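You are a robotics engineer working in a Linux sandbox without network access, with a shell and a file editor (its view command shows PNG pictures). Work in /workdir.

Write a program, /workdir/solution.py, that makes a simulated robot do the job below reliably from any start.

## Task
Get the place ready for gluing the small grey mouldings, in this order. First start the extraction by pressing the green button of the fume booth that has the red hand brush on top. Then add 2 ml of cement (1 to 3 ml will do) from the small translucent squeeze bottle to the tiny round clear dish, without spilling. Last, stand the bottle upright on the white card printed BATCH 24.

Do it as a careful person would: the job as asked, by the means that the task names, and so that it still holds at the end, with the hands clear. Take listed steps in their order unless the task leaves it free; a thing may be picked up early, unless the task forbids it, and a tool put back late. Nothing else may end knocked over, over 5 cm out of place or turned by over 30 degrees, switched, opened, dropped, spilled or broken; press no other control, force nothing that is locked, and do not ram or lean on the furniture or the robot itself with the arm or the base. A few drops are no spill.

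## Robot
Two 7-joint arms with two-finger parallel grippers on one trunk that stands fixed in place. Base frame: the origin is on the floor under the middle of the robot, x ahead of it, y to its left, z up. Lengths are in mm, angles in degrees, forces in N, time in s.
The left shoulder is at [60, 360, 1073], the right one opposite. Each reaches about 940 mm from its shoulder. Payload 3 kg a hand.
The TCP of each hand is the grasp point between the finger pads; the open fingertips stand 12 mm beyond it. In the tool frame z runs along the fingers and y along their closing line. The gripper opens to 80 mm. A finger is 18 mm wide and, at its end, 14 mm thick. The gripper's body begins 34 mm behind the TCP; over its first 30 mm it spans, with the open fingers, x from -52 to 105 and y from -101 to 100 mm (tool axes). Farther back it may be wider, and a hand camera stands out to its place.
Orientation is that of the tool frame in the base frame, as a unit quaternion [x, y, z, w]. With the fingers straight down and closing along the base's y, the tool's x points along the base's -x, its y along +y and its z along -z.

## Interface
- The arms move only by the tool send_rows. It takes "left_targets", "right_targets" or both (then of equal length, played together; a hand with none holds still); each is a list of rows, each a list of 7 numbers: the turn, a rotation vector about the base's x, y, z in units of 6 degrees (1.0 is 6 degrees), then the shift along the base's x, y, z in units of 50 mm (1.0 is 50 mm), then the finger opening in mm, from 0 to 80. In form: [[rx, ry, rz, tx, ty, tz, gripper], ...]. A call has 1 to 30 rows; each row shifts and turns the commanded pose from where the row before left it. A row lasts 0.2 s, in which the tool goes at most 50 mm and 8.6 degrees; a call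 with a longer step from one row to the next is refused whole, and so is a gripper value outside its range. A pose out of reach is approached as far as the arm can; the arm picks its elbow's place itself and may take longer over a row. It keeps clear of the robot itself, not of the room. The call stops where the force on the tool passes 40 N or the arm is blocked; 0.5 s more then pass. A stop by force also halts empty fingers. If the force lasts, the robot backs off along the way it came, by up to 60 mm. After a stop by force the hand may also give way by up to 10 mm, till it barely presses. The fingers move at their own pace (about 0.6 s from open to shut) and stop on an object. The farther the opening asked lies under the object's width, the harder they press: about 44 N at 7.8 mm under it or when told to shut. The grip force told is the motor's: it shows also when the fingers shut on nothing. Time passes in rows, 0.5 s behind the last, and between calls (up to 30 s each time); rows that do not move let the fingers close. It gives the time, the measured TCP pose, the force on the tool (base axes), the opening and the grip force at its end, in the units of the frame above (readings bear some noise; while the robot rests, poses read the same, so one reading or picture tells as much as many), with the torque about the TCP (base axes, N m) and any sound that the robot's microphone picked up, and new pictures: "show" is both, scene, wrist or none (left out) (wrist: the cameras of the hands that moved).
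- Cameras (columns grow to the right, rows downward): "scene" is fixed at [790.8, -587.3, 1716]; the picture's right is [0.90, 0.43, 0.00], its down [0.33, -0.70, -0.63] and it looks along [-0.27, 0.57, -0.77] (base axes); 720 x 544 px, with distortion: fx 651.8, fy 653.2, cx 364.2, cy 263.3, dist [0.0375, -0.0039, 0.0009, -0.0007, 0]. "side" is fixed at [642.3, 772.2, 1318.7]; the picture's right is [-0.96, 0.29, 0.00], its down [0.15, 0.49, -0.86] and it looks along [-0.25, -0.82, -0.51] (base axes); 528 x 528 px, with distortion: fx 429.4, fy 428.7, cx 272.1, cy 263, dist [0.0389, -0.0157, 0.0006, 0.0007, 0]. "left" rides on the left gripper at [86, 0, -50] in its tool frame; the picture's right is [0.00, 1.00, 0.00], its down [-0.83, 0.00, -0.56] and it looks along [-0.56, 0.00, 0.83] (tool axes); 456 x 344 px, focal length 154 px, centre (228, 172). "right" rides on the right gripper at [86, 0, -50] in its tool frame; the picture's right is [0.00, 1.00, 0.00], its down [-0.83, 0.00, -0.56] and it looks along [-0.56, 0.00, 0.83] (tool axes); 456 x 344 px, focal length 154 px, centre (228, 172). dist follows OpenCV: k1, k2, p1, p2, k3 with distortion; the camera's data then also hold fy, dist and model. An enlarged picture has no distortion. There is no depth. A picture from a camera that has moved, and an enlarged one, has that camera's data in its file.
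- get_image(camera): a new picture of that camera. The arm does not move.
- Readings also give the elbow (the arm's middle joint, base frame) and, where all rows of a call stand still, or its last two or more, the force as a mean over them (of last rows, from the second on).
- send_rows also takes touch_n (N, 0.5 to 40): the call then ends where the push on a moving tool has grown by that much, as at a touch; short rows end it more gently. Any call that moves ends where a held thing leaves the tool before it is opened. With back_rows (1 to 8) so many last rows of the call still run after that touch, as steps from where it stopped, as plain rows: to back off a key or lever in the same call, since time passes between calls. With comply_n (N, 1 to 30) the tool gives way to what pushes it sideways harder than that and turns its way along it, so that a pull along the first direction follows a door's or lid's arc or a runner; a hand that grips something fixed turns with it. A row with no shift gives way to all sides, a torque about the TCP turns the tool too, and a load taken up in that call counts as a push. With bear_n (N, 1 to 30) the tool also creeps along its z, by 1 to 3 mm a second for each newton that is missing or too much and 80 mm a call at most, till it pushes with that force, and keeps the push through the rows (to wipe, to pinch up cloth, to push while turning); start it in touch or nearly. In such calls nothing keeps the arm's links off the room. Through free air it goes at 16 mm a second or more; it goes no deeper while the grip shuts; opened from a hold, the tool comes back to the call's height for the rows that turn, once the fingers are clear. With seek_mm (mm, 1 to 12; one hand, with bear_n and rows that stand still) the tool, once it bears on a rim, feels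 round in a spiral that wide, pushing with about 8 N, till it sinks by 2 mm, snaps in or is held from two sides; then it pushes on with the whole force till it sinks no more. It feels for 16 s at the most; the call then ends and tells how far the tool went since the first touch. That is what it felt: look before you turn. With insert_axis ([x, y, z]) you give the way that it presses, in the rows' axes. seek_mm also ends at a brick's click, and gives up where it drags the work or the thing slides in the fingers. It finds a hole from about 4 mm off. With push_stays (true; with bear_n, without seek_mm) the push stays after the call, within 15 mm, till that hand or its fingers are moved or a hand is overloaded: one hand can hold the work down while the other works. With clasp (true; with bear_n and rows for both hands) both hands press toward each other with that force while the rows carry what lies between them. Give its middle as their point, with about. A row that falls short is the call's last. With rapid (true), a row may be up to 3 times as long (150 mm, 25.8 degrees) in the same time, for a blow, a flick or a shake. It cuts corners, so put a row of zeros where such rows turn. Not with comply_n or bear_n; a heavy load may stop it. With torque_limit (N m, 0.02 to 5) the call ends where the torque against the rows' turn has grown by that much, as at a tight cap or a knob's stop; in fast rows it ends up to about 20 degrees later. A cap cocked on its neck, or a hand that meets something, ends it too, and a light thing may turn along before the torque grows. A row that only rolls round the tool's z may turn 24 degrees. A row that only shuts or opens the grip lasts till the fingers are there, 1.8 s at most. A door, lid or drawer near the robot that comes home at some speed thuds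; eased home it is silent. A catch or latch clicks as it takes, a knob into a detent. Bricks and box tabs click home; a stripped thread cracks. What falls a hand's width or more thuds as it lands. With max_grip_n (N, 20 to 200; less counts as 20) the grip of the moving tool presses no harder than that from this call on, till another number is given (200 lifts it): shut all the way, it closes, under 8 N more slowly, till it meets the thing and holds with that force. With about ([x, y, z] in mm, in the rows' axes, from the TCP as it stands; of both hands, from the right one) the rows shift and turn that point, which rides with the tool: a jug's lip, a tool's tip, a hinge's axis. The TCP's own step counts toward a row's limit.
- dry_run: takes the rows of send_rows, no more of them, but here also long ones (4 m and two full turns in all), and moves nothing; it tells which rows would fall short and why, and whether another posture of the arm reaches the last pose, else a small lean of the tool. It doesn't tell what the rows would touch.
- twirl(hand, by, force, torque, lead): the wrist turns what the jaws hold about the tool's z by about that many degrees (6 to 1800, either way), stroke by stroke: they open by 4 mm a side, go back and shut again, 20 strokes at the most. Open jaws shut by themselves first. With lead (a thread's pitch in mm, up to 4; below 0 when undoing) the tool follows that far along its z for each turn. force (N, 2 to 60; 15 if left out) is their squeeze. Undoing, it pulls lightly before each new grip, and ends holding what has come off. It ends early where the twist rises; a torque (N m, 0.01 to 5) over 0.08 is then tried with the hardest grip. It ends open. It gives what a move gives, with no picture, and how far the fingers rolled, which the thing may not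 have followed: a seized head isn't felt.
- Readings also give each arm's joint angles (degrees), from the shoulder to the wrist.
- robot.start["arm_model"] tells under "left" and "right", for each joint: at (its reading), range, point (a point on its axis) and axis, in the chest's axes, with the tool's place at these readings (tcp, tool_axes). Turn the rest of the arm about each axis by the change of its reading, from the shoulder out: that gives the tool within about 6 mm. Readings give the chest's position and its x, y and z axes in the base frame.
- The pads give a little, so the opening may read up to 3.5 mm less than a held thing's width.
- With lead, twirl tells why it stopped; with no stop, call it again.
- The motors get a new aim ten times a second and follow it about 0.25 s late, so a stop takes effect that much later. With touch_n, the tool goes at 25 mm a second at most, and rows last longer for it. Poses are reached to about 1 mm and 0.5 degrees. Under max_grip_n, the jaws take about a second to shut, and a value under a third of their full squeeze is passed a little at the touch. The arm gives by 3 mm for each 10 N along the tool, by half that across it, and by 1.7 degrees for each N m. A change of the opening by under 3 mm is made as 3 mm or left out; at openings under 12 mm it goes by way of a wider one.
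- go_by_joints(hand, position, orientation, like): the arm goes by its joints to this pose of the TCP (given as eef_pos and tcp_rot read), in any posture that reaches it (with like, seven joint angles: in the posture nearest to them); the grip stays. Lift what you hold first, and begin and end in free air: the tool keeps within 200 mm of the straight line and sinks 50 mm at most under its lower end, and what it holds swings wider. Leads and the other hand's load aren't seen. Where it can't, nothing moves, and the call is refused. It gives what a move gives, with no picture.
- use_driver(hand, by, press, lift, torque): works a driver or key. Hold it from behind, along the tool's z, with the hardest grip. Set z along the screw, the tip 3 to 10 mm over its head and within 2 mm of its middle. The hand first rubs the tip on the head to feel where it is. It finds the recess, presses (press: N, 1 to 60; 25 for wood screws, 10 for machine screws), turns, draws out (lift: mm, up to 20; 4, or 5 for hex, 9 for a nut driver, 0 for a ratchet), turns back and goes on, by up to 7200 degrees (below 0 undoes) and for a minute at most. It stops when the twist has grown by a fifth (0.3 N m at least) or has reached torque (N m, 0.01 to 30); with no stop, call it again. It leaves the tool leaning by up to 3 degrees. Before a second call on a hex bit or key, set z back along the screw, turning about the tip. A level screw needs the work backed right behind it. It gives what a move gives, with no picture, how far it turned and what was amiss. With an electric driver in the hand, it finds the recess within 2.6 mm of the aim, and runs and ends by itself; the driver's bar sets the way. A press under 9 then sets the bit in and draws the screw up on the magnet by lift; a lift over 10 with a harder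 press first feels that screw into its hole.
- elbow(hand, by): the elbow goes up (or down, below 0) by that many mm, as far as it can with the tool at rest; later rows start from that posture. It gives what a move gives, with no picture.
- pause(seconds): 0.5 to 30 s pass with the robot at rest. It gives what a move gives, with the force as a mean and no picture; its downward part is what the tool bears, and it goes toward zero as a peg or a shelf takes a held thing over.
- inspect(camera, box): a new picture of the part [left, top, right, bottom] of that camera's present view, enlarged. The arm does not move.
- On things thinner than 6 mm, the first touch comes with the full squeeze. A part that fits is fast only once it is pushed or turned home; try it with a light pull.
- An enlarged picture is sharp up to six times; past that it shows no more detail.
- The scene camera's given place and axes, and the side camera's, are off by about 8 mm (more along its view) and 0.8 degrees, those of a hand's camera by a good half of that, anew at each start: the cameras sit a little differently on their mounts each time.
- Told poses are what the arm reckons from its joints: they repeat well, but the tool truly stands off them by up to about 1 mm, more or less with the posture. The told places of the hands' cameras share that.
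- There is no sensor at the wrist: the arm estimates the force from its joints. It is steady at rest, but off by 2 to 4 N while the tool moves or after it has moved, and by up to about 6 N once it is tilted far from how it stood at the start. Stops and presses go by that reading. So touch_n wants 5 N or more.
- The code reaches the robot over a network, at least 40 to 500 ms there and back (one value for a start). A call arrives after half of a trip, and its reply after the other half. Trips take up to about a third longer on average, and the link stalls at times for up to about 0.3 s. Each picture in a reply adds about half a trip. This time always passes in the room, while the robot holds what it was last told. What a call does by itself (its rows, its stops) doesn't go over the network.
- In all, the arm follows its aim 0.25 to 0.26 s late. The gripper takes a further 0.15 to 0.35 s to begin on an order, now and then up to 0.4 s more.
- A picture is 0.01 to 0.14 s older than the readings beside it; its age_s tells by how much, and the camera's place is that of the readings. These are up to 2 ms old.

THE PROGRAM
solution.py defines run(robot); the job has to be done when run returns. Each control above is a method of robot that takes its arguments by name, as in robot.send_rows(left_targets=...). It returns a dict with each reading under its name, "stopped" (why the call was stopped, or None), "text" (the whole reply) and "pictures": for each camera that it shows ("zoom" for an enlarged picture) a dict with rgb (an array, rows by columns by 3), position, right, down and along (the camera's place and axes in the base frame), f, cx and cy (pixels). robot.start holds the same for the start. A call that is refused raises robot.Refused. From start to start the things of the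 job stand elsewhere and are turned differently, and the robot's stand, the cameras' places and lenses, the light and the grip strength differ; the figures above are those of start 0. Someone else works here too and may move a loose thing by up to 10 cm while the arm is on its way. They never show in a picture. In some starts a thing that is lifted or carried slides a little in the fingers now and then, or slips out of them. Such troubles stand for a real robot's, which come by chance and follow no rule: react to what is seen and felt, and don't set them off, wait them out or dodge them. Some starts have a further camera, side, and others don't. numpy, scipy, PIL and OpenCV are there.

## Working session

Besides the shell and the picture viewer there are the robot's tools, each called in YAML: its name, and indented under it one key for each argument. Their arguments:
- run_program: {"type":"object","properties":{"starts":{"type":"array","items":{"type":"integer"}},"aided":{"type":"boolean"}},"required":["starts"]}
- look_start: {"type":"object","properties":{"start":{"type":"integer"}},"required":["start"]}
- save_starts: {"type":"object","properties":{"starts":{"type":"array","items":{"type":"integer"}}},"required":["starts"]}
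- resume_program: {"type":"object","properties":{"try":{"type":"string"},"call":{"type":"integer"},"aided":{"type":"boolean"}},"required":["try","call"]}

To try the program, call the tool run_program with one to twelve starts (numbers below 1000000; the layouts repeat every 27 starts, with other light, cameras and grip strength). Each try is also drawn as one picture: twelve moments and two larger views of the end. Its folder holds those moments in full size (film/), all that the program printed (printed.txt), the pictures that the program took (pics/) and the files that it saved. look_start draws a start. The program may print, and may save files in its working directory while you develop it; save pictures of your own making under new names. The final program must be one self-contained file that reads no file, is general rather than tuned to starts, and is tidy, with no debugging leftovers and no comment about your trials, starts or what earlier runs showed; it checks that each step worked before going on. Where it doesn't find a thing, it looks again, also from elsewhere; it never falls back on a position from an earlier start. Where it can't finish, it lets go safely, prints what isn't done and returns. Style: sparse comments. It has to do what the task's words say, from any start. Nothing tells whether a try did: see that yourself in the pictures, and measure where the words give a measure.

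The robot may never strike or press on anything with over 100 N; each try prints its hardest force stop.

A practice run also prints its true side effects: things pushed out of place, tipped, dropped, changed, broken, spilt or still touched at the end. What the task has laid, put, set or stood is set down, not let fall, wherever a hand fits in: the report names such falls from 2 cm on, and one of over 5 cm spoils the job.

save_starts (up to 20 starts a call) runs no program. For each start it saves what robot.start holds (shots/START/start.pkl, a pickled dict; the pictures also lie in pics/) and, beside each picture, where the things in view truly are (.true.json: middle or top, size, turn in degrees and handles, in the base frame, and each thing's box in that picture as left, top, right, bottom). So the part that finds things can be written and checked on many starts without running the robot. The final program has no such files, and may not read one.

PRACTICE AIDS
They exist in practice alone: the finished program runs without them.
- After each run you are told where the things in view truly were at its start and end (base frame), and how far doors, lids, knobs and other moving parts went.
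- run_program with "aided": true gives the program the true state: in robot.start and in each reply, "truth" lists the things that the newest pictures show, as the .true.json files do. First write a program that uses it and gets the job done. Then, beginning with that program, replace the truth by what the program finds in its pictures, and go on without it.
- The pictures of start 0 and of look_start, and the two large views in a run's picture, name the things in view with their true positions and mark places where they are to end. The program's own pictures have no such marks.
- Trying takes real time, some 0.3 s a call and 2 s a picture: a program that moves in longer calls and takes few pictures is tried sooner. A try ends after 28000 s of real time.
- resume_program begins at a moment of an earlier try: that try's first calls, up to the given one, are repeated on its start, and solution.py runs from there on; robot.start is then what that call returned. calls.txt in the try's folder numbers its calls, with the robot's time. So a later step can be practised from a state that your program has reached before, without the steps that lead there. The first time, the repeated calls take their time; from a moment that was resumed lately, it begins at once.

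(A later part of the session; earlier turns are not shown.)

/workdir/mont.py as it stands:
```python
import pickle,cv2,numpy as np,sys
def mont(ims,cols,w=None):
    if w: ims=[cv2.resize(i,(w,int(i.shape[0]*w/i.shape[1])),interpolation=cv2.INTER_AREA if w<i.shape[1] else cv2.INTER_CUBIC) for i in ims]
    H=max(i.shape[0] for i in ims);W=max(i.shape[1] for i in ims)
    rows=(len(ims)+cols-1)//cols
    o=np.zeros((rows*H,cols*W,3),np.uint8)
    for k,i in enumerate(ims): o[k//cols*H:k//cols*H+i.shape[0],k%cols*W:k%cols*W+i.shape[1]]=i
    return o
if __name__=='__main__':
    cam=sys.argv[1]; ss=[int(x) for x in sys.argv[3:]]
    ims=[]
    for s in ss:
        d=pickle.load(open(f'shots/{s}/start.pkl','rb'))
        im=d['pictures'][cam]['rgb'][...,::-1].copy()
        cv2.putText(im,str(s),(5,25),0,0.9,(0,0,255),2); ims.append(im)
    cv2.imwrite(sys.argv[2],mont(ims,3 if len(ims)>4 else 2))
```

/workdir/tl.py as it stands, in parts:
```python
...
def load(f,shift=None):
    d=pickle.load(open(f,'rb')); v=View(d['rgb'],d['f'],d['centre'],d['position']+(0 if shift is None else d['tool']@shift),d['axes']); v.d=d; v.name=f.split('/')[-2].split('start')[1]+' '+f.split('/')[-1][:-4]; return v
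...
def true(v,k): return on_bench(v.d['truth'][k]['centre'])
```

```bash
cd /workdir && cat src/c_camera.py src/d_find.py
```

```text
class View:
    """A hand camera's picture, with the camera's corrected place and axes."""

    def __init__(self, rgb, f, centre, position, axes):
        self.rgb, self.f, self.centre, self.position, self.axes = rgb, f, centre, position, axes

    def project(self, points):
        local = (points - self.position) @ self.axes.T
        return self.centre + self.f * local[..., :2] / np.maximum(local[..., 2:], 1e-3)

    def ray(self, pixels):
        local = (np.asarray(pixels, float) - self.centre) / self.f
        ray = local @ self.axes[:2] + self.axes[2]
        return ray / np.linalg.norm(ray, axis=-1, keepdims=True)

    def hit(self, pixels, z):
        ray = self.ray(pixels)
        return self.position + ray * (z - self.position[2]) / ray[..., 2:]

    def sample(self, points):
        """The colours at a grid of points, and which of them are in view and clear of the hand."""
        pixels = self.project(points).astype(np.float32)
        spacing = np.median(np.linalg.norm(np.diff(pixels, axis=1), axis=-1))
        smooth = cv2.GaussianBlur(self.rgb.astype(np.float32), None, np.clip(0.45 * spacing, 0.3, 6))
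        colours = cv2.remap(smooth, pixels[..., 0], pixels[..., 1], cv2.INTER_LINEAR, borderMode=cv2.BORDER_REPLICATE)
        across, down = np.moveaxis((pixels - self.centre) / self.f, -1, 0)
        inside = np.all((pixels > 0) & (pixels < np.array(self.rgb.shape[1::-1]) - 1), -1)
        return colours, inside & ((down < 0.25) | ((np.abs(across) < 0.28) & (down < 0.85)))


def slopes(colours):
    """The colours' relative change along the grid's two axes, as one complex number a channel."""
    image = np.log(colours + 10)
    first, second = (ndimage.gaussian_filter(image, (1, 1, 0), order) for order in ((1, 0, 0), (0, 1, 0)))
    return first + 1j * second


def peak(scores):
    """The highest score and its place in the grid, between the cells."""
    cell = np.unravel_index(np.argmax(scores), scores.shape)
    place = np.array(cell, float)
    for axis, line in enumerate((scores[:, cell[1]], scores[cell[0]])):
        if 0 < cell[axis] < len(line) - 1:
            before, top, after = line[cell[axis] - 1:cell[axis] + 2]
            place[axis] += 0.5 * (before - after) / min(before - 2 * top + after, -1e-9)
    return scores[cell], place


# An open finger's pad as the camera sees it: mm across and down from the TCP, square to the sight.
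PAD = np.array([(40.2, -11.4), (51.3, -11.5), (55.5, 2.3), (46.6, 10.4), (38.8, 10.4), (37.5, 4.8),
                (38.4, 3.0), (36.5, 0.8), (36.2, -3.0), (37.3, -7.0), (39.3, -8.3), (39.0, -9.7)])


def mount_shift(view, tcp, tool):
    """How far the camera sits off its told place, in tool axes, by the open pads; None if unsure."""
    step, told = 0.25, view.position
    plane = np.array([tool[:, 1], np.cross(tcp - told, tool[:, 1]) / np.linalg.norm(tcp - told)])
    middle = PAD.mean(0)
    shape = cv2.fillPoly(np.zeros((121, 121), np.uint8), [np.int32(16 * ((PAD - middle) / step + 60))], 255, cv2.LINE_AA, 4)
    outline = slopes(300.0 - shape.T[..., None])[..., 0]
    outline /= np.abs(outline).sum()
    offsets = (np.moveaxis(np.indices((241, 241)), 0, -1) - 120) * step
    for _ in range(4):
        seen, scores = [], []
        for side in ([-1, 1], [1, 1]):
            edges = slopes(view.sample(tcp + (middle + offsets) * side @ plane)[0]).mean(-1)
            edges /= np.abs(edges) + 0.02
            score, cell = peak(signal.correlate(edges, outline, "same", "fft").real)
            seen.append((middle + (cell - 120) * step) * side)
            scores.append(score)
        scale = (seen[1][0] - seen[0][0]) / (2 * middle[0])
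        view.position = tcp + middle[1] * plane[1] - (tcp + np.mean(seen, 0) @ plane - view.position) / scale
    shift = (view.position - told) @ tool
    DEBUG.append((np.round(scores,2).tolist(), round(seen[0][1] - seen[1][1],2)))
    sure = min(scores) > 0.3 and abs(seen[0][1] - seen[1][1]) < 2.5 and np.linalg.norm(shift) < 25
    return shift if sure else None

DEBUG=[]
class Camera:
    def __init__(self, arm):
        self.arm = arm
        self.whole = arm.link.robot.start["pictures"][arm.side]
        self.offset = (self.whole["position"] - arm.read("eef_pos")) @ arm.tool
        self.axes = np.array([self.whole[k] for k in ("right", "down", "along")]) @ arm.tool

    def view(self, picture):
        tool, centre = self.arm.tool, np.array([picture["cx"], picture["cy"]]) - 0.5
        return View(picture["rgb"], picture["f"], centre, self.arm.read("eef_pos") + tool @ self.offset, self.axes @ tool.T)

    def enlarge(self, box):
        box = [int(round(v)) for v in box]
        return self.view(self.arm.link.call("inspect", camera=self.arm.side, box=box)["pictures"]["zoom"])

    def look(self, points=None):
        """A picture: the whole view, or the part round the points, enlarged."""
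        side = self.arm.side
        if points is None:
            return self.view(self.arm.link.call("get_image", camera=side)["pictures"][side])
        size = np.array(self.whole["rgb"].shape[1::-1])
        pixels = np.clip(self.view(self.whole).project(np.asarray(points)), 0, size)
        low, high = pixels.min(0), pixels.max(0)
        half = size / 2 * np.clip(np.max((high - low) / size), 1 / 6, 1)
        middle = np.clip((low + high) / 2, half, size - half)
        return self.enlarge([*(middle - half), *(middle + half)])

    def panorama(self):
        """The view ahead of the fingers, put together from four threefold enlargements."""
        whole = self.view(self.whole)
        width, height = np.array(whole.rgb.shape[1::-1]) / 3
        size = int(6 * width - 24), int(6 * height - 24)
        f, centre = 3 * whole.f, 3 * (whole.centre - [width / 2 + 4, 1])
        canvas = np.zeros((*size[::-1], 3), np.float32)
        for top in (0, height - 4):
            for left in (width / 2 + 2, 3 * width / 2 - 2):
                tile = self.enlarge([left, top, left + width, top + height])
                warp = np.c_[np.eye(2) * f / tile.f, centre - tile.centre * f / tile.f]
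                part = cv2.warpAffine(tile.rgb + np.float32(1), warp, size, flags=cv2.INTER_CUBIC)
                filled = ndimage.binary_erosion(part.any(2), iterations=4, border_value=1)
                shared = filled & canvas.any(2)
                gain = np.median(canvas[shared] / np.maximum(part[shared], 1), 0) if shared.any() else 1.0
                canvas[filled] = part[filled] * gain
        canvas *= 150 / np.median(canvas)
        return View(np.clip(canvas, 0, 255).astype(np.uint8), f, centre, whole.position, whole.axes)

    def stance(self, target, distance, heading, pitch, lean=17.0):
        """The pose that has the target that far from the camera, so many degrees off the tool's z."""
        sight = attitude(heading, pitch - lean)[:, 2]
        return pose(target - distance * sight - attitude(heading, pitch) @ self.offset, heading, pitch)


def around(centre, reach, low=0.0, high=0.0):
    """Points that bound an upright cylinder on the bench."""
    ring = on_bench(centre) + reach * flat(np.arange(0.0, 360.0, 30.0))
    return np.vstack([ring + low * UP, ring + high * UP])


BOOTH_FRONT, BOOTH_TOP, BOOTH_LINTEL = 8.0, 315.0, 240.0
BOOTH_SPAN, BOOTH_MOUTH = (-52.0, 665.0), (62.0, 636.0)
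BOTTLE_RADIUS, BOTTLE_TIP = 21.0, 83.0
BOTTLE_RINGS = ((1.5, 21.0), (48.0, 21.0), (68.5, 9.8), (83.0, 2.75))
DISH_RADIUS, DISH_HEIGHT = 17.0, 7.0
GRIPS = ((66.0, 38.0), (63.0, 41.0))
CARRY, FIRM = 20.0, 20.0
LOOK_TILT, POUR_TILT, POUR_HEIGHT, POUR_SHORT = 38.0, 106.0, 18.5, 7.0


def level_grid(centre, reach, step, height=0.0):
    count = int(reach / step)
    offsets = (np.moveaxis(np.indices((2 * count + 1, 2 * count + 1)), 0, -1) - count) * step
    return on_bench(centre, height) + np.pad(offsets, ((0, 0), (0, 0), (0, 1)))


def ring_scores(view, points, radii):
    """For each point of a level grid, how well edges follow circles round it (1 at best)."""
    step = np.linalg.norm(points[0, 1] - points[0, 0])
    colours, seen = view.sample(points)
    edges = (slopes(colours) ** 2).sum(-1)
    size = np.abs(edges) + 1e-12
    weight = seen * size / (size + FLOOR[0] * np.percentile(size[seen] if seen.any() else size, 30))
    span = int(max(radii) / step) + 4
    x, y = np.indices((2 * span + 1, 2 * span + 1)) - span
    band = sum(np.exp(-0.5 * ((np.hypot(x, y) - radius / step) / 0.8) ** 2) for radius in radii)
    radial = np.exp(-2j * np.arctan2(y, x))
    return sum(signal.fftconvolve(weight * (edges / size) ** n, band / band.sum() * radial ** n, "same").real
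               for n in (1, 2, 3)) / 3


FLOOR=[8]
def shape_scores(view, centre, reach, step, rings):
    """Ring scores of an upright round thing, given as (height, radius) circles, about the centre."""
    return np.mean([ring_scores(view, level_grid(centre, reach, step, height), [radius]) for height, radius in rings], 0)
```

```bash
cd /workdir && cat src/e_job.py
```

```text
class Hold:
    """How the bottle sits in the hand: the pitch at which it is upright, and its foot in tool axes."""

    def __init__(self, pitch, foot):
        self.pitch, self.foot = pitch, foot
        self.axes = attitude(0.0, pitch)

    def pose(self, point, heading, tilt=0.0, along=0.0):
        """The hand's pose that has the bottle's axis, so far above its foot, at the point."""
        pitch = self.pitch - tilt
        return pose(point - attitude(heading, pitch) @ (self.foot + along * self.axes[2]), heading, pitch)

    def balls(self):
        ring = flat(np.arange(0.0, 360.0, 45.0))
        points = np.vstack([radius * ring + height * UP for height, radius in BOTTLE_RINGS])
        return np.c_[self.foot + points @ self.axes, np.zeros(len(points))]


class Job:
    def __init__(self, robot):
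        self.link, self.obstacles = Link(robot), Obstacles()
        self.arms = [Arm(self.link, side, self.obstacles) for side in ("right", "left")]
        cells, shoulder = self.obstacles.cells, self.arms[1].shoulder
        self.obstacles.put("robot", (cells[..., 0] < shoulder[0] + 100) & (np.abs(cells[..., 1]) < shoulder[1] + 100), 390)
        self.arm = self.hold = None
        self.places = {}

    def rest_pose(self, arm, turn=0.0, pitch=0.0):
        return pose([400, np.copysign(470, arm.shoulder[1]), BENCH + 460], 180 + turn, pitch)

    def booth_point(self, ahead, left, height=0.0):
        return on_bench(self.button + ahead * flat(self.facing) + left * flat(self.facing + 90), height)

    def map_booth(self):
        ahead, left = ((self.obstacles.cells - self.button[:2]) @ flat(self.facing + a)[:2] for a in (0, 90))
        plan = (ahead > BOOTH_FRONT) & (left > BOOTH_SPAN[0]) & (left < BOOTH_SPAN[1])
        mouth = (ahead < 150) & (left > BOOTH_MOUTH[0]) & (left < BOOTH_MOUTH[1])
        self.obstacles.put("booth", plan & ~mouth, BOOTH_TOP)
        self.obstacles.put("lintel", plan, BOOTH_TOP, BOOTH_LINTEL)
        self.obstacles.put("sill", plan, 24)

    def press_button(self):
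        arm = min(self.arms, key=lambda a: gap(a.shoulder, self.button))
        inward, fingertip = flat(self.facing), np.array([6.0, 0.0, 12.0])
        self.obstacles.put("unseen", np.ones(Obstacles.SHAPE, bool), 90)

        def stroke(heading, pitch):
            touch = self.button - attitude(heading, pitch) @ fingertip
            return [pose(touch + shift, heading, pitch) for shift in (30 * UP - 95 * inward, -22 * inward, 4 * inward)]

        arm.fingers(0)
        for force in (12, 16, 20):
            plans = [stroke(self.facing + turn, pitch) for turn in (0, -10, 10, -20, 20) for pitch in (75, 69)]
            bonus = [-abs(p[0][3] - self.facing) / 5 - (75 - p[0][4]) / 3 for p in plans]
            _, way, _ = arm.choose(plans, bonus, skip=("booth", "lintel"))
            arm.go(way)
            self.refine_button(arm)
            back, near, home = stroke(*way[-1, 3:])
            arm.go([near], step=25)
            reply = arm.go([home + [*(12 * inward), 0, 0]], step=2, touch_n=force)
            arm.go([near, back], step=25)
            if "click" in str(reply.get("heard")):
                arm.opening = 80.0
                arm.reach([self.rest_pose(arm)])
                return
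        raise Failure("the green button did not click")

    def survey(self):
        middle = self.booth_point(-300, 450)
        self.arm = arm = min(self.arms, key=lambda a: gap(a.shoulder, middle))
        self.views = []
        for ahead, left in ((-390, 540), (-220, 370)):
            target = self.booth_point(ahead, left)
            options = [(turn, pitch) for turn in (0, -20, 20) for pitch in (17, 5)]
            arm.reach([arm.camera.stance(target, 450, self.facing + 180 + turn, pitch) for turn, pitch in options],
                      bonus=[-abs(turn) / 5 - (17 - pitch) / 3 for turn, pitch in options])
            self.views.append(arm.camera.panorama())
        self.read_survey()

    def place_at(self, name, point):
        self.places[name] = on_bench(point)
        if name != "card":
            radius, top = (BOTTLE_RADIUS, BOTTLE_TIP) if name == "bottle" else (DISH_RADIUS, DISH_HEIGHT)
            self.obstacles.put(name, self.obstacles.disc(point, radius + 2), top + 1)

    def close_look(self, point, reach, top=0.0):
        options = [(heading, pitch) for heading in range(0, 360, 30) for pitch in (30, 12)]
        self.arm.reach([self.arm.camera.stance(on_bench(point), 200 + top, *option) for option in options])
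        return self.arm.camera.look(around(point, reach, high=top))

    def grasp_route(self, point, heading, pitch, height):
        grip = on_bench(point, height)
        return [pose(grip - back * flat(heading) + up * UP, heading, pitch) for back, up in ((100, 40), (36, 22), (0, 0))]

    def pour_route(self, hold, dish, come, heading, lift):
        """From upright before the dish, by a half tilt for a last look, to the nozzle just over it."""
        aim = dish - POUR_SHORT * flat(heading)
        route = [hold.pose(dish - 85 * flat(come) + CARRY * UP, come),
                 hold.pose(dish - 45 * flat(come) + 99 * UP, come, LOOK_TILT, BOTTLE_TIP)]
        for tilt, height in ((LOOK_TILT, 97), (55, 83), (70, 64), (90, 37), (POUR_TILT, POUR_HEIGHT)):
            route.append(hold.pose(aim + (height + lift * (tilt > 60)) * UP, heading, tilt, BOTTLE_TIP))
        return route

    def carry_leads(self, start, goal):
        """Ways with the bottle upright: straight, swerving, or a little higher."""
        middle = (start + goal) / 2
        shifts = [np.zeros(3), 25 * UP] + [size * flat(a) for a in (0.0, 90.0, 180.0, 270.0) for size in (70, 150)]
        return [[middle + [*shift, 0, 0], goal] for shift in shifts]

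    def pour_options(self):
        return [(heading + swing, heading, lift) for heading in np.arange(0.0, 360.0, 15.0)
                for swing in (0, -35, 35) for lift in (0, 7)]

    def pick_up(self):
        arm = self.arm
        grips = [(heading, *grip) for heading in np.arange(0.0, 360.0, 15.0) for grip in GRIPS]
        bonus = np.array([-8.0 * (g[1:] != GRIPS[0]) for g in grips])
        for _ in range(6):
            planned = self.places["bottle"]
            index, way, _ = arm.choose([self.grasp_route(planned, *g) for g in grips], bonus, skip=("bottle",))
            arm.opening = 80.0
            arm.go(way)
            found = self.sight_bottle()
            if gap(found, planned) > 8:
                continue
            _, pitch, height = grips[index]
            arm.go(self.grasp_route(found, way[-1, 3], pitch, height)[1:], step=15)
            self.hold = Hold(pitch, (found - arm.read("eef_pos")) @ arm.tool * [1, 0, 1])
            self.check_hold("open")
            arm.fingers(0, 8, max_grip_n=FIRM)
            print("grip", arm.read("opening"), arm.read("grip_force"))
            self.obstacles.layers.pop("bottle")
            arm.go([arm.pose + [0, 0, CARRY, 0, 0]], step=10)
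            self.check_hold("lifted")
            return
        raise Failure("the bottle could not be picked up")

    def pour(self):
        arm = self.arm
        for _ in range(4):
            planned, options = self.places["dish"], self.pour_options()
            bonus = [-abs(come - heading) / 12 - lift for come, heading, lift in options]
            plans = [self.pour_route(self.hold, planned, *option) for option in options]
            index, way, rest = arm.choose(plans, bonus, self.carry_leads, [self.hold.balls()])
            print("pour", np.array(options[index]), way[-1])
            arm.go(way, step=25, turn=6)
            if gap(self.sight_dish(), planned) > 6:
                continue
            arm.go(rest[:2], step=15, turn=5)
            self.check_hold("half")
            dish = self.sight_dish()
            route = self.pour_route(self.hold, dish, way[-1, 3], rest[-1, 3], options[index][2])
            arm.go(route[2:], step=10, turn=4)
            self.squeeze()
            arm.go(route[-2::-1], step=10, turn=5)
            return
        raise Failure("the dish did not stay in its place")

    def set_down(self, point):
        arm = self.arm
        self.check_hold("set")
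        headings = np.arange(0.0, 360.0, 15.0)
        plans = [[self.hold.pose(point - 80 * flat(h) + CARRY * UP, h), self.hold.pose(point + CARRY * UP, h),
                  self.hold.pose(point + 4 * UP, h)] for h in headings]
        index, way, rest = arm.choose(plans, 0.0, self.carry_leads, [self.hold.balls()])
        arm.go(way, step=25, turn=6)
        point = self.sight_card()
        heading = way[-1, 3]
        arm.go([self.hold.pose(point + CARRY * UP, heading), self.hold.pose(point + 7 * UP, heading)], step=15)
        reply = arm.go([self.hold.pose(point - 6 * UP, heading)], step=1, touch_n=5)
        print("set", bool(reply["stopped"]), arm.pose - self.hold.pose(point, heading), arm.read("force"))
        arm.fingers(80)
        self.hold = None
        arm.go(self.grasp_route(point, heading, *GRIPS[0])[1::-1], step=15)
        self.place_at("bottle", point)
        self.sight_bottle()
```

```bash
cd /workdir && cat dev.py x2.py tl.py build.py mk.py
```

```text
import pickle as _pk
np.set_printoptions(precision=1, suppress=True, linewidth=200)
TRUTH = {}
_call = Link.call
def _note(reply):
    T = reply.get('truth') or []
    for t in (T['things'] if isinstance(T, dict) else T): TRUTH[t['name']] = t
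def _call2(self, control, **a):
    r = _call(self, control, **a); _note(r); return r
Link.call = _call2
def thing(k):
    for n, t in TRUTH.items():
        if k in n: return t
_N = [0]
def keep(name, view, arm=None, **more):
    _N[0] += 1
    d = dict(rgb=view.rgb, position=view.position, axes=view.axes, f=view.f, centre=view.centre, truth={k: thing(k) for k in ('green start button of the left', 'bottle', 'dish', 'card')}, **more)
    if arm: d.update(tcp=arm.read('eef_pos'), tool=arm.tool, opening=float(arm.read('opening')), side=arm.side)
    _pk.dump(d, open(f'{_N[0]:02d}_{name}.pkl', 'wb'))
def pads(a): return a.camera.look(a.read('eef_pos')+np.array([[0,-75,0],[0,75,0]])@a.tool.T)
def refine_button(s,arm): keep('near',arm.camera.look([s.button+UP*120,s.button-UP*40]),arm)
def read_survey(s):
    for v in s.views: keep('survey',v,s.arm)
    A,B=((s.obstacles.cells - s.button[:2]) @ flat(s.facing + a)[:2] for a in (0, 90))
    ob=s.obstacles; ob.layers.pop('unseen',None); ob.put('bin',(A>-345)&(B<25)&(B>-220),85); ob.put('tray',(A>-290)&(B>695)&(B<970),28)
    ob.put('clutter',((A>-250)&(A<-88)&(B>155)&(B<275))|((A>-255)&(A<-200)&(B>370)&(B<440))|((A>-100)&(B>310)&(B<570)),12)
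    for k in('bottle','dish','card'): s.place_at(k,thing(k)['centre'])
    keep('dishclose',s.close_look(s.places['dish'],35),s.arm)
def sight(k,reach,top,wide):
    def f(s):
        v=s.arm.camera.look(around(s.places[k],reach,high=top)); keep(k,v,s.arm)
        p=on_bench(thing(k)['centre'])
        if gap(p,s.places[k])>3: print('MOVED',k,s.places[k],p,s.link.state['time'])
        s.place_at(k,p); return p
    return f
def check_hold(s,tag):
    a=s.arm; keep('hold'+tag,a.camera.look(a.read('eef_pos')+s.hold.balls()[:,:3]*1.15@a.tool.T),a,hold=(s.hold.pitch,s.hold.foot))
    t=thing('bottle'); tag in('half','set') and print(tag,s.hold.axes@((np.array(t['centre'])-a.read('eef_pos'))@a.tool-s.hold.foot),t['tilt'],a.read('opening'),a.read('grip_force'))
def squeeze(s):
    a=s.arm; z=lambda n:keep(n,a.camera.look(around(s.places['dish'],22,high=22)),a)
    z('pour'); given=0.2; k=4.5; high=float(a.read('grip_force')); width=float(a.read('opening'))
    while given<1.7:
        want=min(2.0-given,0.95)/0.11; depth=max(high-want,6)/k
        low=a.fingers(width-depth,4); k=low/depth
        high=a.fingers(15,1); z('jet'); s.link.call('pause',seconds=4); h2=float(a.read('grip_force'))
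        given+=0.11*(h2-low); print(f' cycle depth {depth:.2f} low {low} high {high} {h2} given {given:.2f}'); high=h2
    z('poured')
Job.refine_button=refine_button; Job.read_survey=read_survey; Job.sight_bottle=sight('bottle',26,85,0); Job.sight_dish=sight('dish',32,7,0); Job.sight_card=sight('card',85,0,0); Job.check_hold=check_hold; Job.squeeze=squeeze
def run(robot):
    _note(robot.start); j=Job(robot)
    for a in j.arms:
        a.reach([j.rest_pose(a,0,-35)]); keep('pads',pads(a),a); keep('search',a.camera.look(),a)
    a=j.arms[0]
    t=thing('green start button of the left'); j.button=bt=np.array(t['handles'][0]); j.facing=bearing(t['axis'])
    if abs(j.facing)>10: a.reach([j.rest_pose(a,-55,-35)]); keep('search',a.camera.look(),a)
    keep('buttons',a.camera.look([bt+UP*150,bt-UP*60]),a)
    keep('top',a.camera.look([j.booth_point(i,k,330) for i in(0,450) for k in(0,660)]),a)
    j.map_booth(); j.press_button(); j.survey(); j.pick_up(); j.pour(); j.set_down(j.places['card'])
    j.arm.reach([j.rest_pose(j.arm)])
    keep('after',j.close_look(j.places['dish'],45),j.arm)
    print('shut on nothing',j.arm.fingers(0,8,max_grip_n=200))
import glob, pickle, sys, time
exec(''.join(open(f).read() for f in sorted(glob.glob('/workdir/src/*.py'))))
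np.set_printoptions(precision=1,suppress=True,linewidth=220)
from mont import mont
def load(f,shift=None):
    d=pickle.load(open(f,'rb')); v=View(d['rgb'],d['f'],d['centre'],d['position']+(0 if shift is None else d['tool']@shift),d['axes']); v.d=d; v.name=f.split('/')[-2].split('start')[1]+' '+f.split('/')[-1][:-4]; return v
def show(ims,cols,w=None,out='view/a.png'): cv2.imwrite(out,mont([np.ascontiguousarray(i[...,::-1]) for i in ims],cols,w))
def label(im,t):
    im=np.ascontiguousarray(im); cv2.putText(im,t,(3,14),0,.5,(255,0,0),1); return im
_S={}
def cal(f):
    d=pickle.load(open(f,'rb')); run=f.rsplit('/',1)[0]; key=run,d['side']
    if key not in _S:
        _S[key]=None
        for g in sorted(glob.glob(run+'/*pads*.pkl')):
            v=load(g)
            if v.d['side']==d['side']: _S[key]=mount_shift(v,v.d['tcp'],v.d['tool']); break
    return load(f,_S[key])
def true(v,k): return on_bench(v.d['truth'][k]['centre'])
import sys,glob
s=''.join(open(f).read() for f in sorted(glob.glob('src/*.py')))
for f in sys.argv[1:]: s+='\n\n'+open(f).read()
open('solution.py','w').write(s); compile(s,'solution.py','exec')
import sys,cv2,pickle,glob
from mont import mont
out,cols,w=sys.argv[1],int(sys.argv[2]),int(sys.argv[3])
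ims=[]
for f in sys.argv[4:]:
    im=pickle.load(open(f,'rb'))['rgb'][...,::-1].copy()
    cv2.putText(im,f.split('/')[-2][4:].replace('start','')+' '+f.split('/')[-1][:-4],(3,16),0,.55,(0,0,255),2); ims.append(im)
cv2.imwrite(out,mont(ims,cols,w or None))
```

View /workdir/start0/pics/000_scene.png

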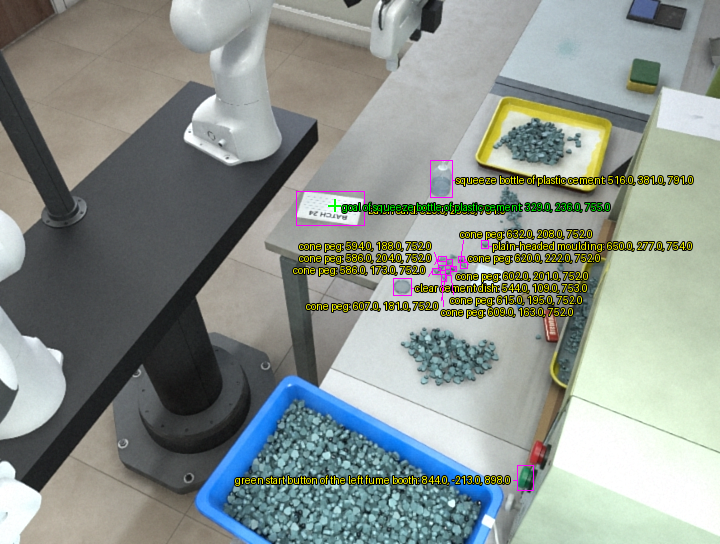

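```bash
cd /workdir && ls runs; ls runs/018_start28 runs/018_start34; cat mont.py; cat t_dish.py t_prof.py; python -c "
import json;d=json.load(open('shots/0/pics/000_scene.true.json'));
T=d['things'] if isinstance(d,dict) else d
for t in T: print(t)
"
```

```text
002_start1
004_start2
005_start2
006_start2
007_start2
008_start2
009_start5
010_start2
011_start2
012_start2
013_start2
014_start1
014_start7
015_start1
015_start14
015_start23
015_start3
016_start14
016_start7
017_start0
018_start28
018_start34
018_start35
018_start38
018_start41
018_start43
runs/018_start28:
01_pads.pkl
02_search.pkl
03_pads.pkl
04_search.pkl
05_buttons.pkl
06_top.pkl
07_near.pkl
08_survey.pkl
09_survey.pkl
10_dishclose.pkl
11_bottle.pkl
12_holdopen.pkl
13_holdlifted.pkl
14_dish.pkl
15_holdhalf.pkl
16_dish.pkl
17_pour.pkl
18_jet.pkl
19_jet.pkl
20_poured.pkl
21_holdset.pkl
22_card.pkl
23_bottle.pkl
24_after.pkl
calls.txt
film
film.png
pics
printed.txt
solution.py

runs/018_start34:
01_pads.pkl
02_search.pkl
03_pads.pkl
04_search.pkl
05_search.pkl
06_buttons.pkl
07_top.pkl
08_near.pkl
09_survey.pkl
10_survey.pkl
11_dishclose.pkl
12_bottle.pkl
13_holdopen.pkl
14_holdlifted.pkl
15_dish.pkl
16_holdhalf.pkl
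17_dish.pkl
18_pour.pkl
19_jet.pkl
20_jet.pkl
21_poured.pkl
22_holdset.pkl
23_card.pkl
24_bottle.pkl
25_after.pkl
calls.txt
film
film.png
pics
printed.txt
solution.py
import pickle,cv2,numpy as np,sys
def mont(ims,cols,w=None):
    if w: ims=[cv2.resize(i,(w,int(i.shape[0]*w/i.shape[1])),interpolation=cv2.INTER_AREA if w<i.shape[1] else cv2.INTER_CUBIC) for i in ims]
    H=max(i.shape[0] for i in ims);W=max(i.shape[1] for i in ims)
    rows=(len(ims)+cols-1)//cols
    o=np.zeros((rows*H,cols*W,3),np.uint8)
    for k,i in enumerate(ims): o[k//cols*H:k//cols*H+i.shape[0],k%cols*W:k%cols*W+i.shape[1]]=i
    return o
if __name__=='__main__':
    cam=sys.argv[1]; ss=[int(x) for x in sys.argv[3:]]
    ims=[]
    for s in ss:
        d=pickle.load(open(f'shots/{s}/start.pkl','rb'))
        im=d['pictures'][cam]['rgb'][...,::-1].copy()
        cv2.putText(im,str(s),(5,25),0,0.9,(0,0,255),2); ims.append(im)
    cv2.imwrite(sys.argv[2],mont(ims,3 if len(ims)>4 else 2))
from tl import *
DR=((7,17),(4,15.2))
def ev(v,k,c,reach,step,rings,excl=8):
    S=shape_scores(v,c,reach,step,rings); P=level_grid(c,reach,step); t=true(v,k); d=np.linalg.norm(P-t,axis=-1)
    sc,cell=peak(np.where(d<excl,S,-1)); e=P[0,0,:2]+cell*step-t[:2]
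    ob=np.linalg.norm(P-true(v,'bottle' if k=='dish' else 'dish'),axis=-1)<50
    F=np.where((d>excl*1.5)&~ob,S,-1); pk=(F==ndimage.maximum_filter(F,int(20/step)))&(F>sc)
    return f'{sc:.2f}/{F.max():.2f} r{pk.sum()} {e}',S
if __name__=='__main__':
  FLOOR[0]=float(sys.argv[1]); ims=[]
  for r in sorted(glob.glob('runs/01[78]_start*')):
    o=r[9:].ljust(8)
    for f in sorted(glob.glob(r+'/*survey.pkl')):
        v=cal(f); g=v.d['truth']['green start button of the left']; u=np.array(g['axis']); c=np.array(g['handles'][0])-300*u+450*np.cross(UP,u)
        t,S=ev(v,'dish',c,330,1,DR); o+=t.ljust(26)
    for f in sorted(glob.glob(r+'/*_dish*.pkl')):
        v=cal(f); t,S=ev(v,'dish',true(v,'dish'),45,.3,DR,4); o+=t.ljust(26)
    print(o)
from tl import *
# ring response as a function of (height, radius) round the true place
def table(fs,k,hs,rs,step,reach):
    out=[]
    for f in fs:
        v=cal(f); T=np.zeros((len(hs),len(rs)))
        for i,h in enumerate(hs):
            P=level_grid(true(v,k),reach,step,h); c=P.shape[0]//2; w=int(2.5/step)
            for j,r in enumerate(rs): T[i,j]=ring_scores(v,P,[r])[c-w:c+w+1,c-w:c+w+1].max()
        out.append(T)
    return np.array(out)
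fs=sorted(glob.glob('runs/01[78]_start*/*_dish*.pkl'))
rs=np.arange(13,18.1,.25); T=table(fs,'dish',[6],rs,.3,23)
np.set_printoptions(precision=2)
print(rs)
for f,t in zip(fs,T): print(f[13:].ljust(24),(t[0]*100).astype(int))
{'name': 'green start button of the left fume booth', 'centre': [844.0, -213.0, 898.0], 'handles': [[836.0, -213.0, 898.0]], 'moves': 'slides', 'axis': [1.0, 0.0, 0.0], 'now': -0.0, 'shut_open': [0.0, 4.0], 'box': [517, 465, 533, 490]}
{'name': 'squeeze bottle of plastic cement', 'centre': [516.0, 381.0, 791.0], 'size': [42.0, 42.0, 83.0], 'yaw': 38.0, 'tilt': 0, 'foot_top_z': [750.0, 833.0], 'box': [430, 160, 452, 197]}
{'name': 'clear cement dish', 'centre': [544.0, 109.0, 753.0], 'size': [34.0, 34.0, 7.0], 'yaw': -112.0, 'tilt': 0, 'foot_top_z': [750.0, 757.0], 'box': [393, 278, 411, 295]}
{'name': 'batch card', 'centre': [329.0, 236.0, 751.0], 'size': [127.0, 76.0, 2.0], 'yaw': -166.0, 'tilt': 0, 'foot_top_z': [750.0, 752.0], 'box': [296, 191, 364, 225]}
{'name': 'beige tray of sorted mouldings', 'centre': [667.0, -641.0, 759.0], 'size': [200.0, 230.0, 18.0], 'yaw': -96.0, 'tilt': 0, 'foot_top_z': [750.0, 768.0]}
{'name': 'cone peg', 'centre': [586.0, 204.0, 752.0], 'size': [11.0, 6.0, 13.0], 'yaw': 150.0, 'tilt': 82, 'foot_top_z': [748.0, 756.0], 'box': [438, 256, 446, 261]}
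{'name': 'cone peg', 'centre': [606.0, 220.0, 752.0], 'size': [11.0, 6.0, 13.0], 'yaw': -70.0, 'tilt': 82, 'foot_top_z': [748.0, 756.0]}
{'name': 'cone peg', 'centre': [602.0, 201.0, 752.0], 'size': [11.0, 6.0, 13.0], 'yaw': 160.0, 'tilt': 82, 'foot_top_z': [748.0, 756.0], 'box': [446, 259, 452, 265]}
{'name': 'cone peg', 'centre': [594.0, 188.0, 752.0], 'size': [11.0, 6.0, 13.0], 'yaw': -30.0, 'tilt': 82, 'foot_top_z': [748.0, 756.0], 'box': [438, 265, 445, 270]}
{'name': 'cone peg', 'centre': [586.0, 173.0, 752.0], 'size': [11.0, 6.0, 13.0], 'yaw': 70.0, 'tilt': 82, 'foot_top_z': [748.0, 756.0], 'box': [432, 268, 440, 274]}
{'name': 'cone peg', 'centre': [620.0, 222.0, 752.0], 'size': [11.0, 6.0, 13.0], 'yaw': 10.0, 'tilt': 82, 'foot_top_z': [748.0, 756.0], 'box': [458, 256, 464, 262]}
{'name': 'cone peg', 'centre': [615.0, 195.0, 752.0], 'size': [11.0, 6.0, 13.0], 'yaw': -10.0, 'tilt': 82, 'foot_top_z': [748.0, 756.0], 'box': [450, 266, 456, 271]}
{'name': 'cone peg', 'centre': [607.0, 181.0, 752.0], 'size': [11.0, 6.0, 13.0], 'yaw': 25.0, 'tilt': 82, 'foot_top_z': [748.0, 756.0], 'box': [445, 269, 450, 275]}
{'name': 'cone peg', 'centre': [632.0, 208.0, 752.0], 'size': [11.0, 6.0, 13.0], 'yaw': -120.0, 'tilt': 82, 'foot_top_z': [748.0, 756.0], 'box': [460, 262, 467, 268]}
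{'name': 'plain-headed moulding', 'centre': [650.0, 277.0, 754.0], 'size': [18.0, 13.0, 7.0], 'yaw': -65.0, 'tilt': 0, 'foot_top_z': [750.0, 757.0], 'box': [481, 240, 488, 248]}
{'name': 'cone peg', 'centre': [609.0, 163.0, 752.0], 'size': [11.0, 6.0, 13.0], 'yaw': -140.0, 'tilt': 82, 'foot_top_z': [748.0, 756.0], 'box': [441, 274, 446, 281]}
```

```bash
cd /workdir && python mk.py view/a.png 4 400 runs/018_start28/0[2567]* runs/018_start34/0[25678]* runs/018_start35/0[2567]* runs/018_start41/0[257]*
```

```text
(no output)
```

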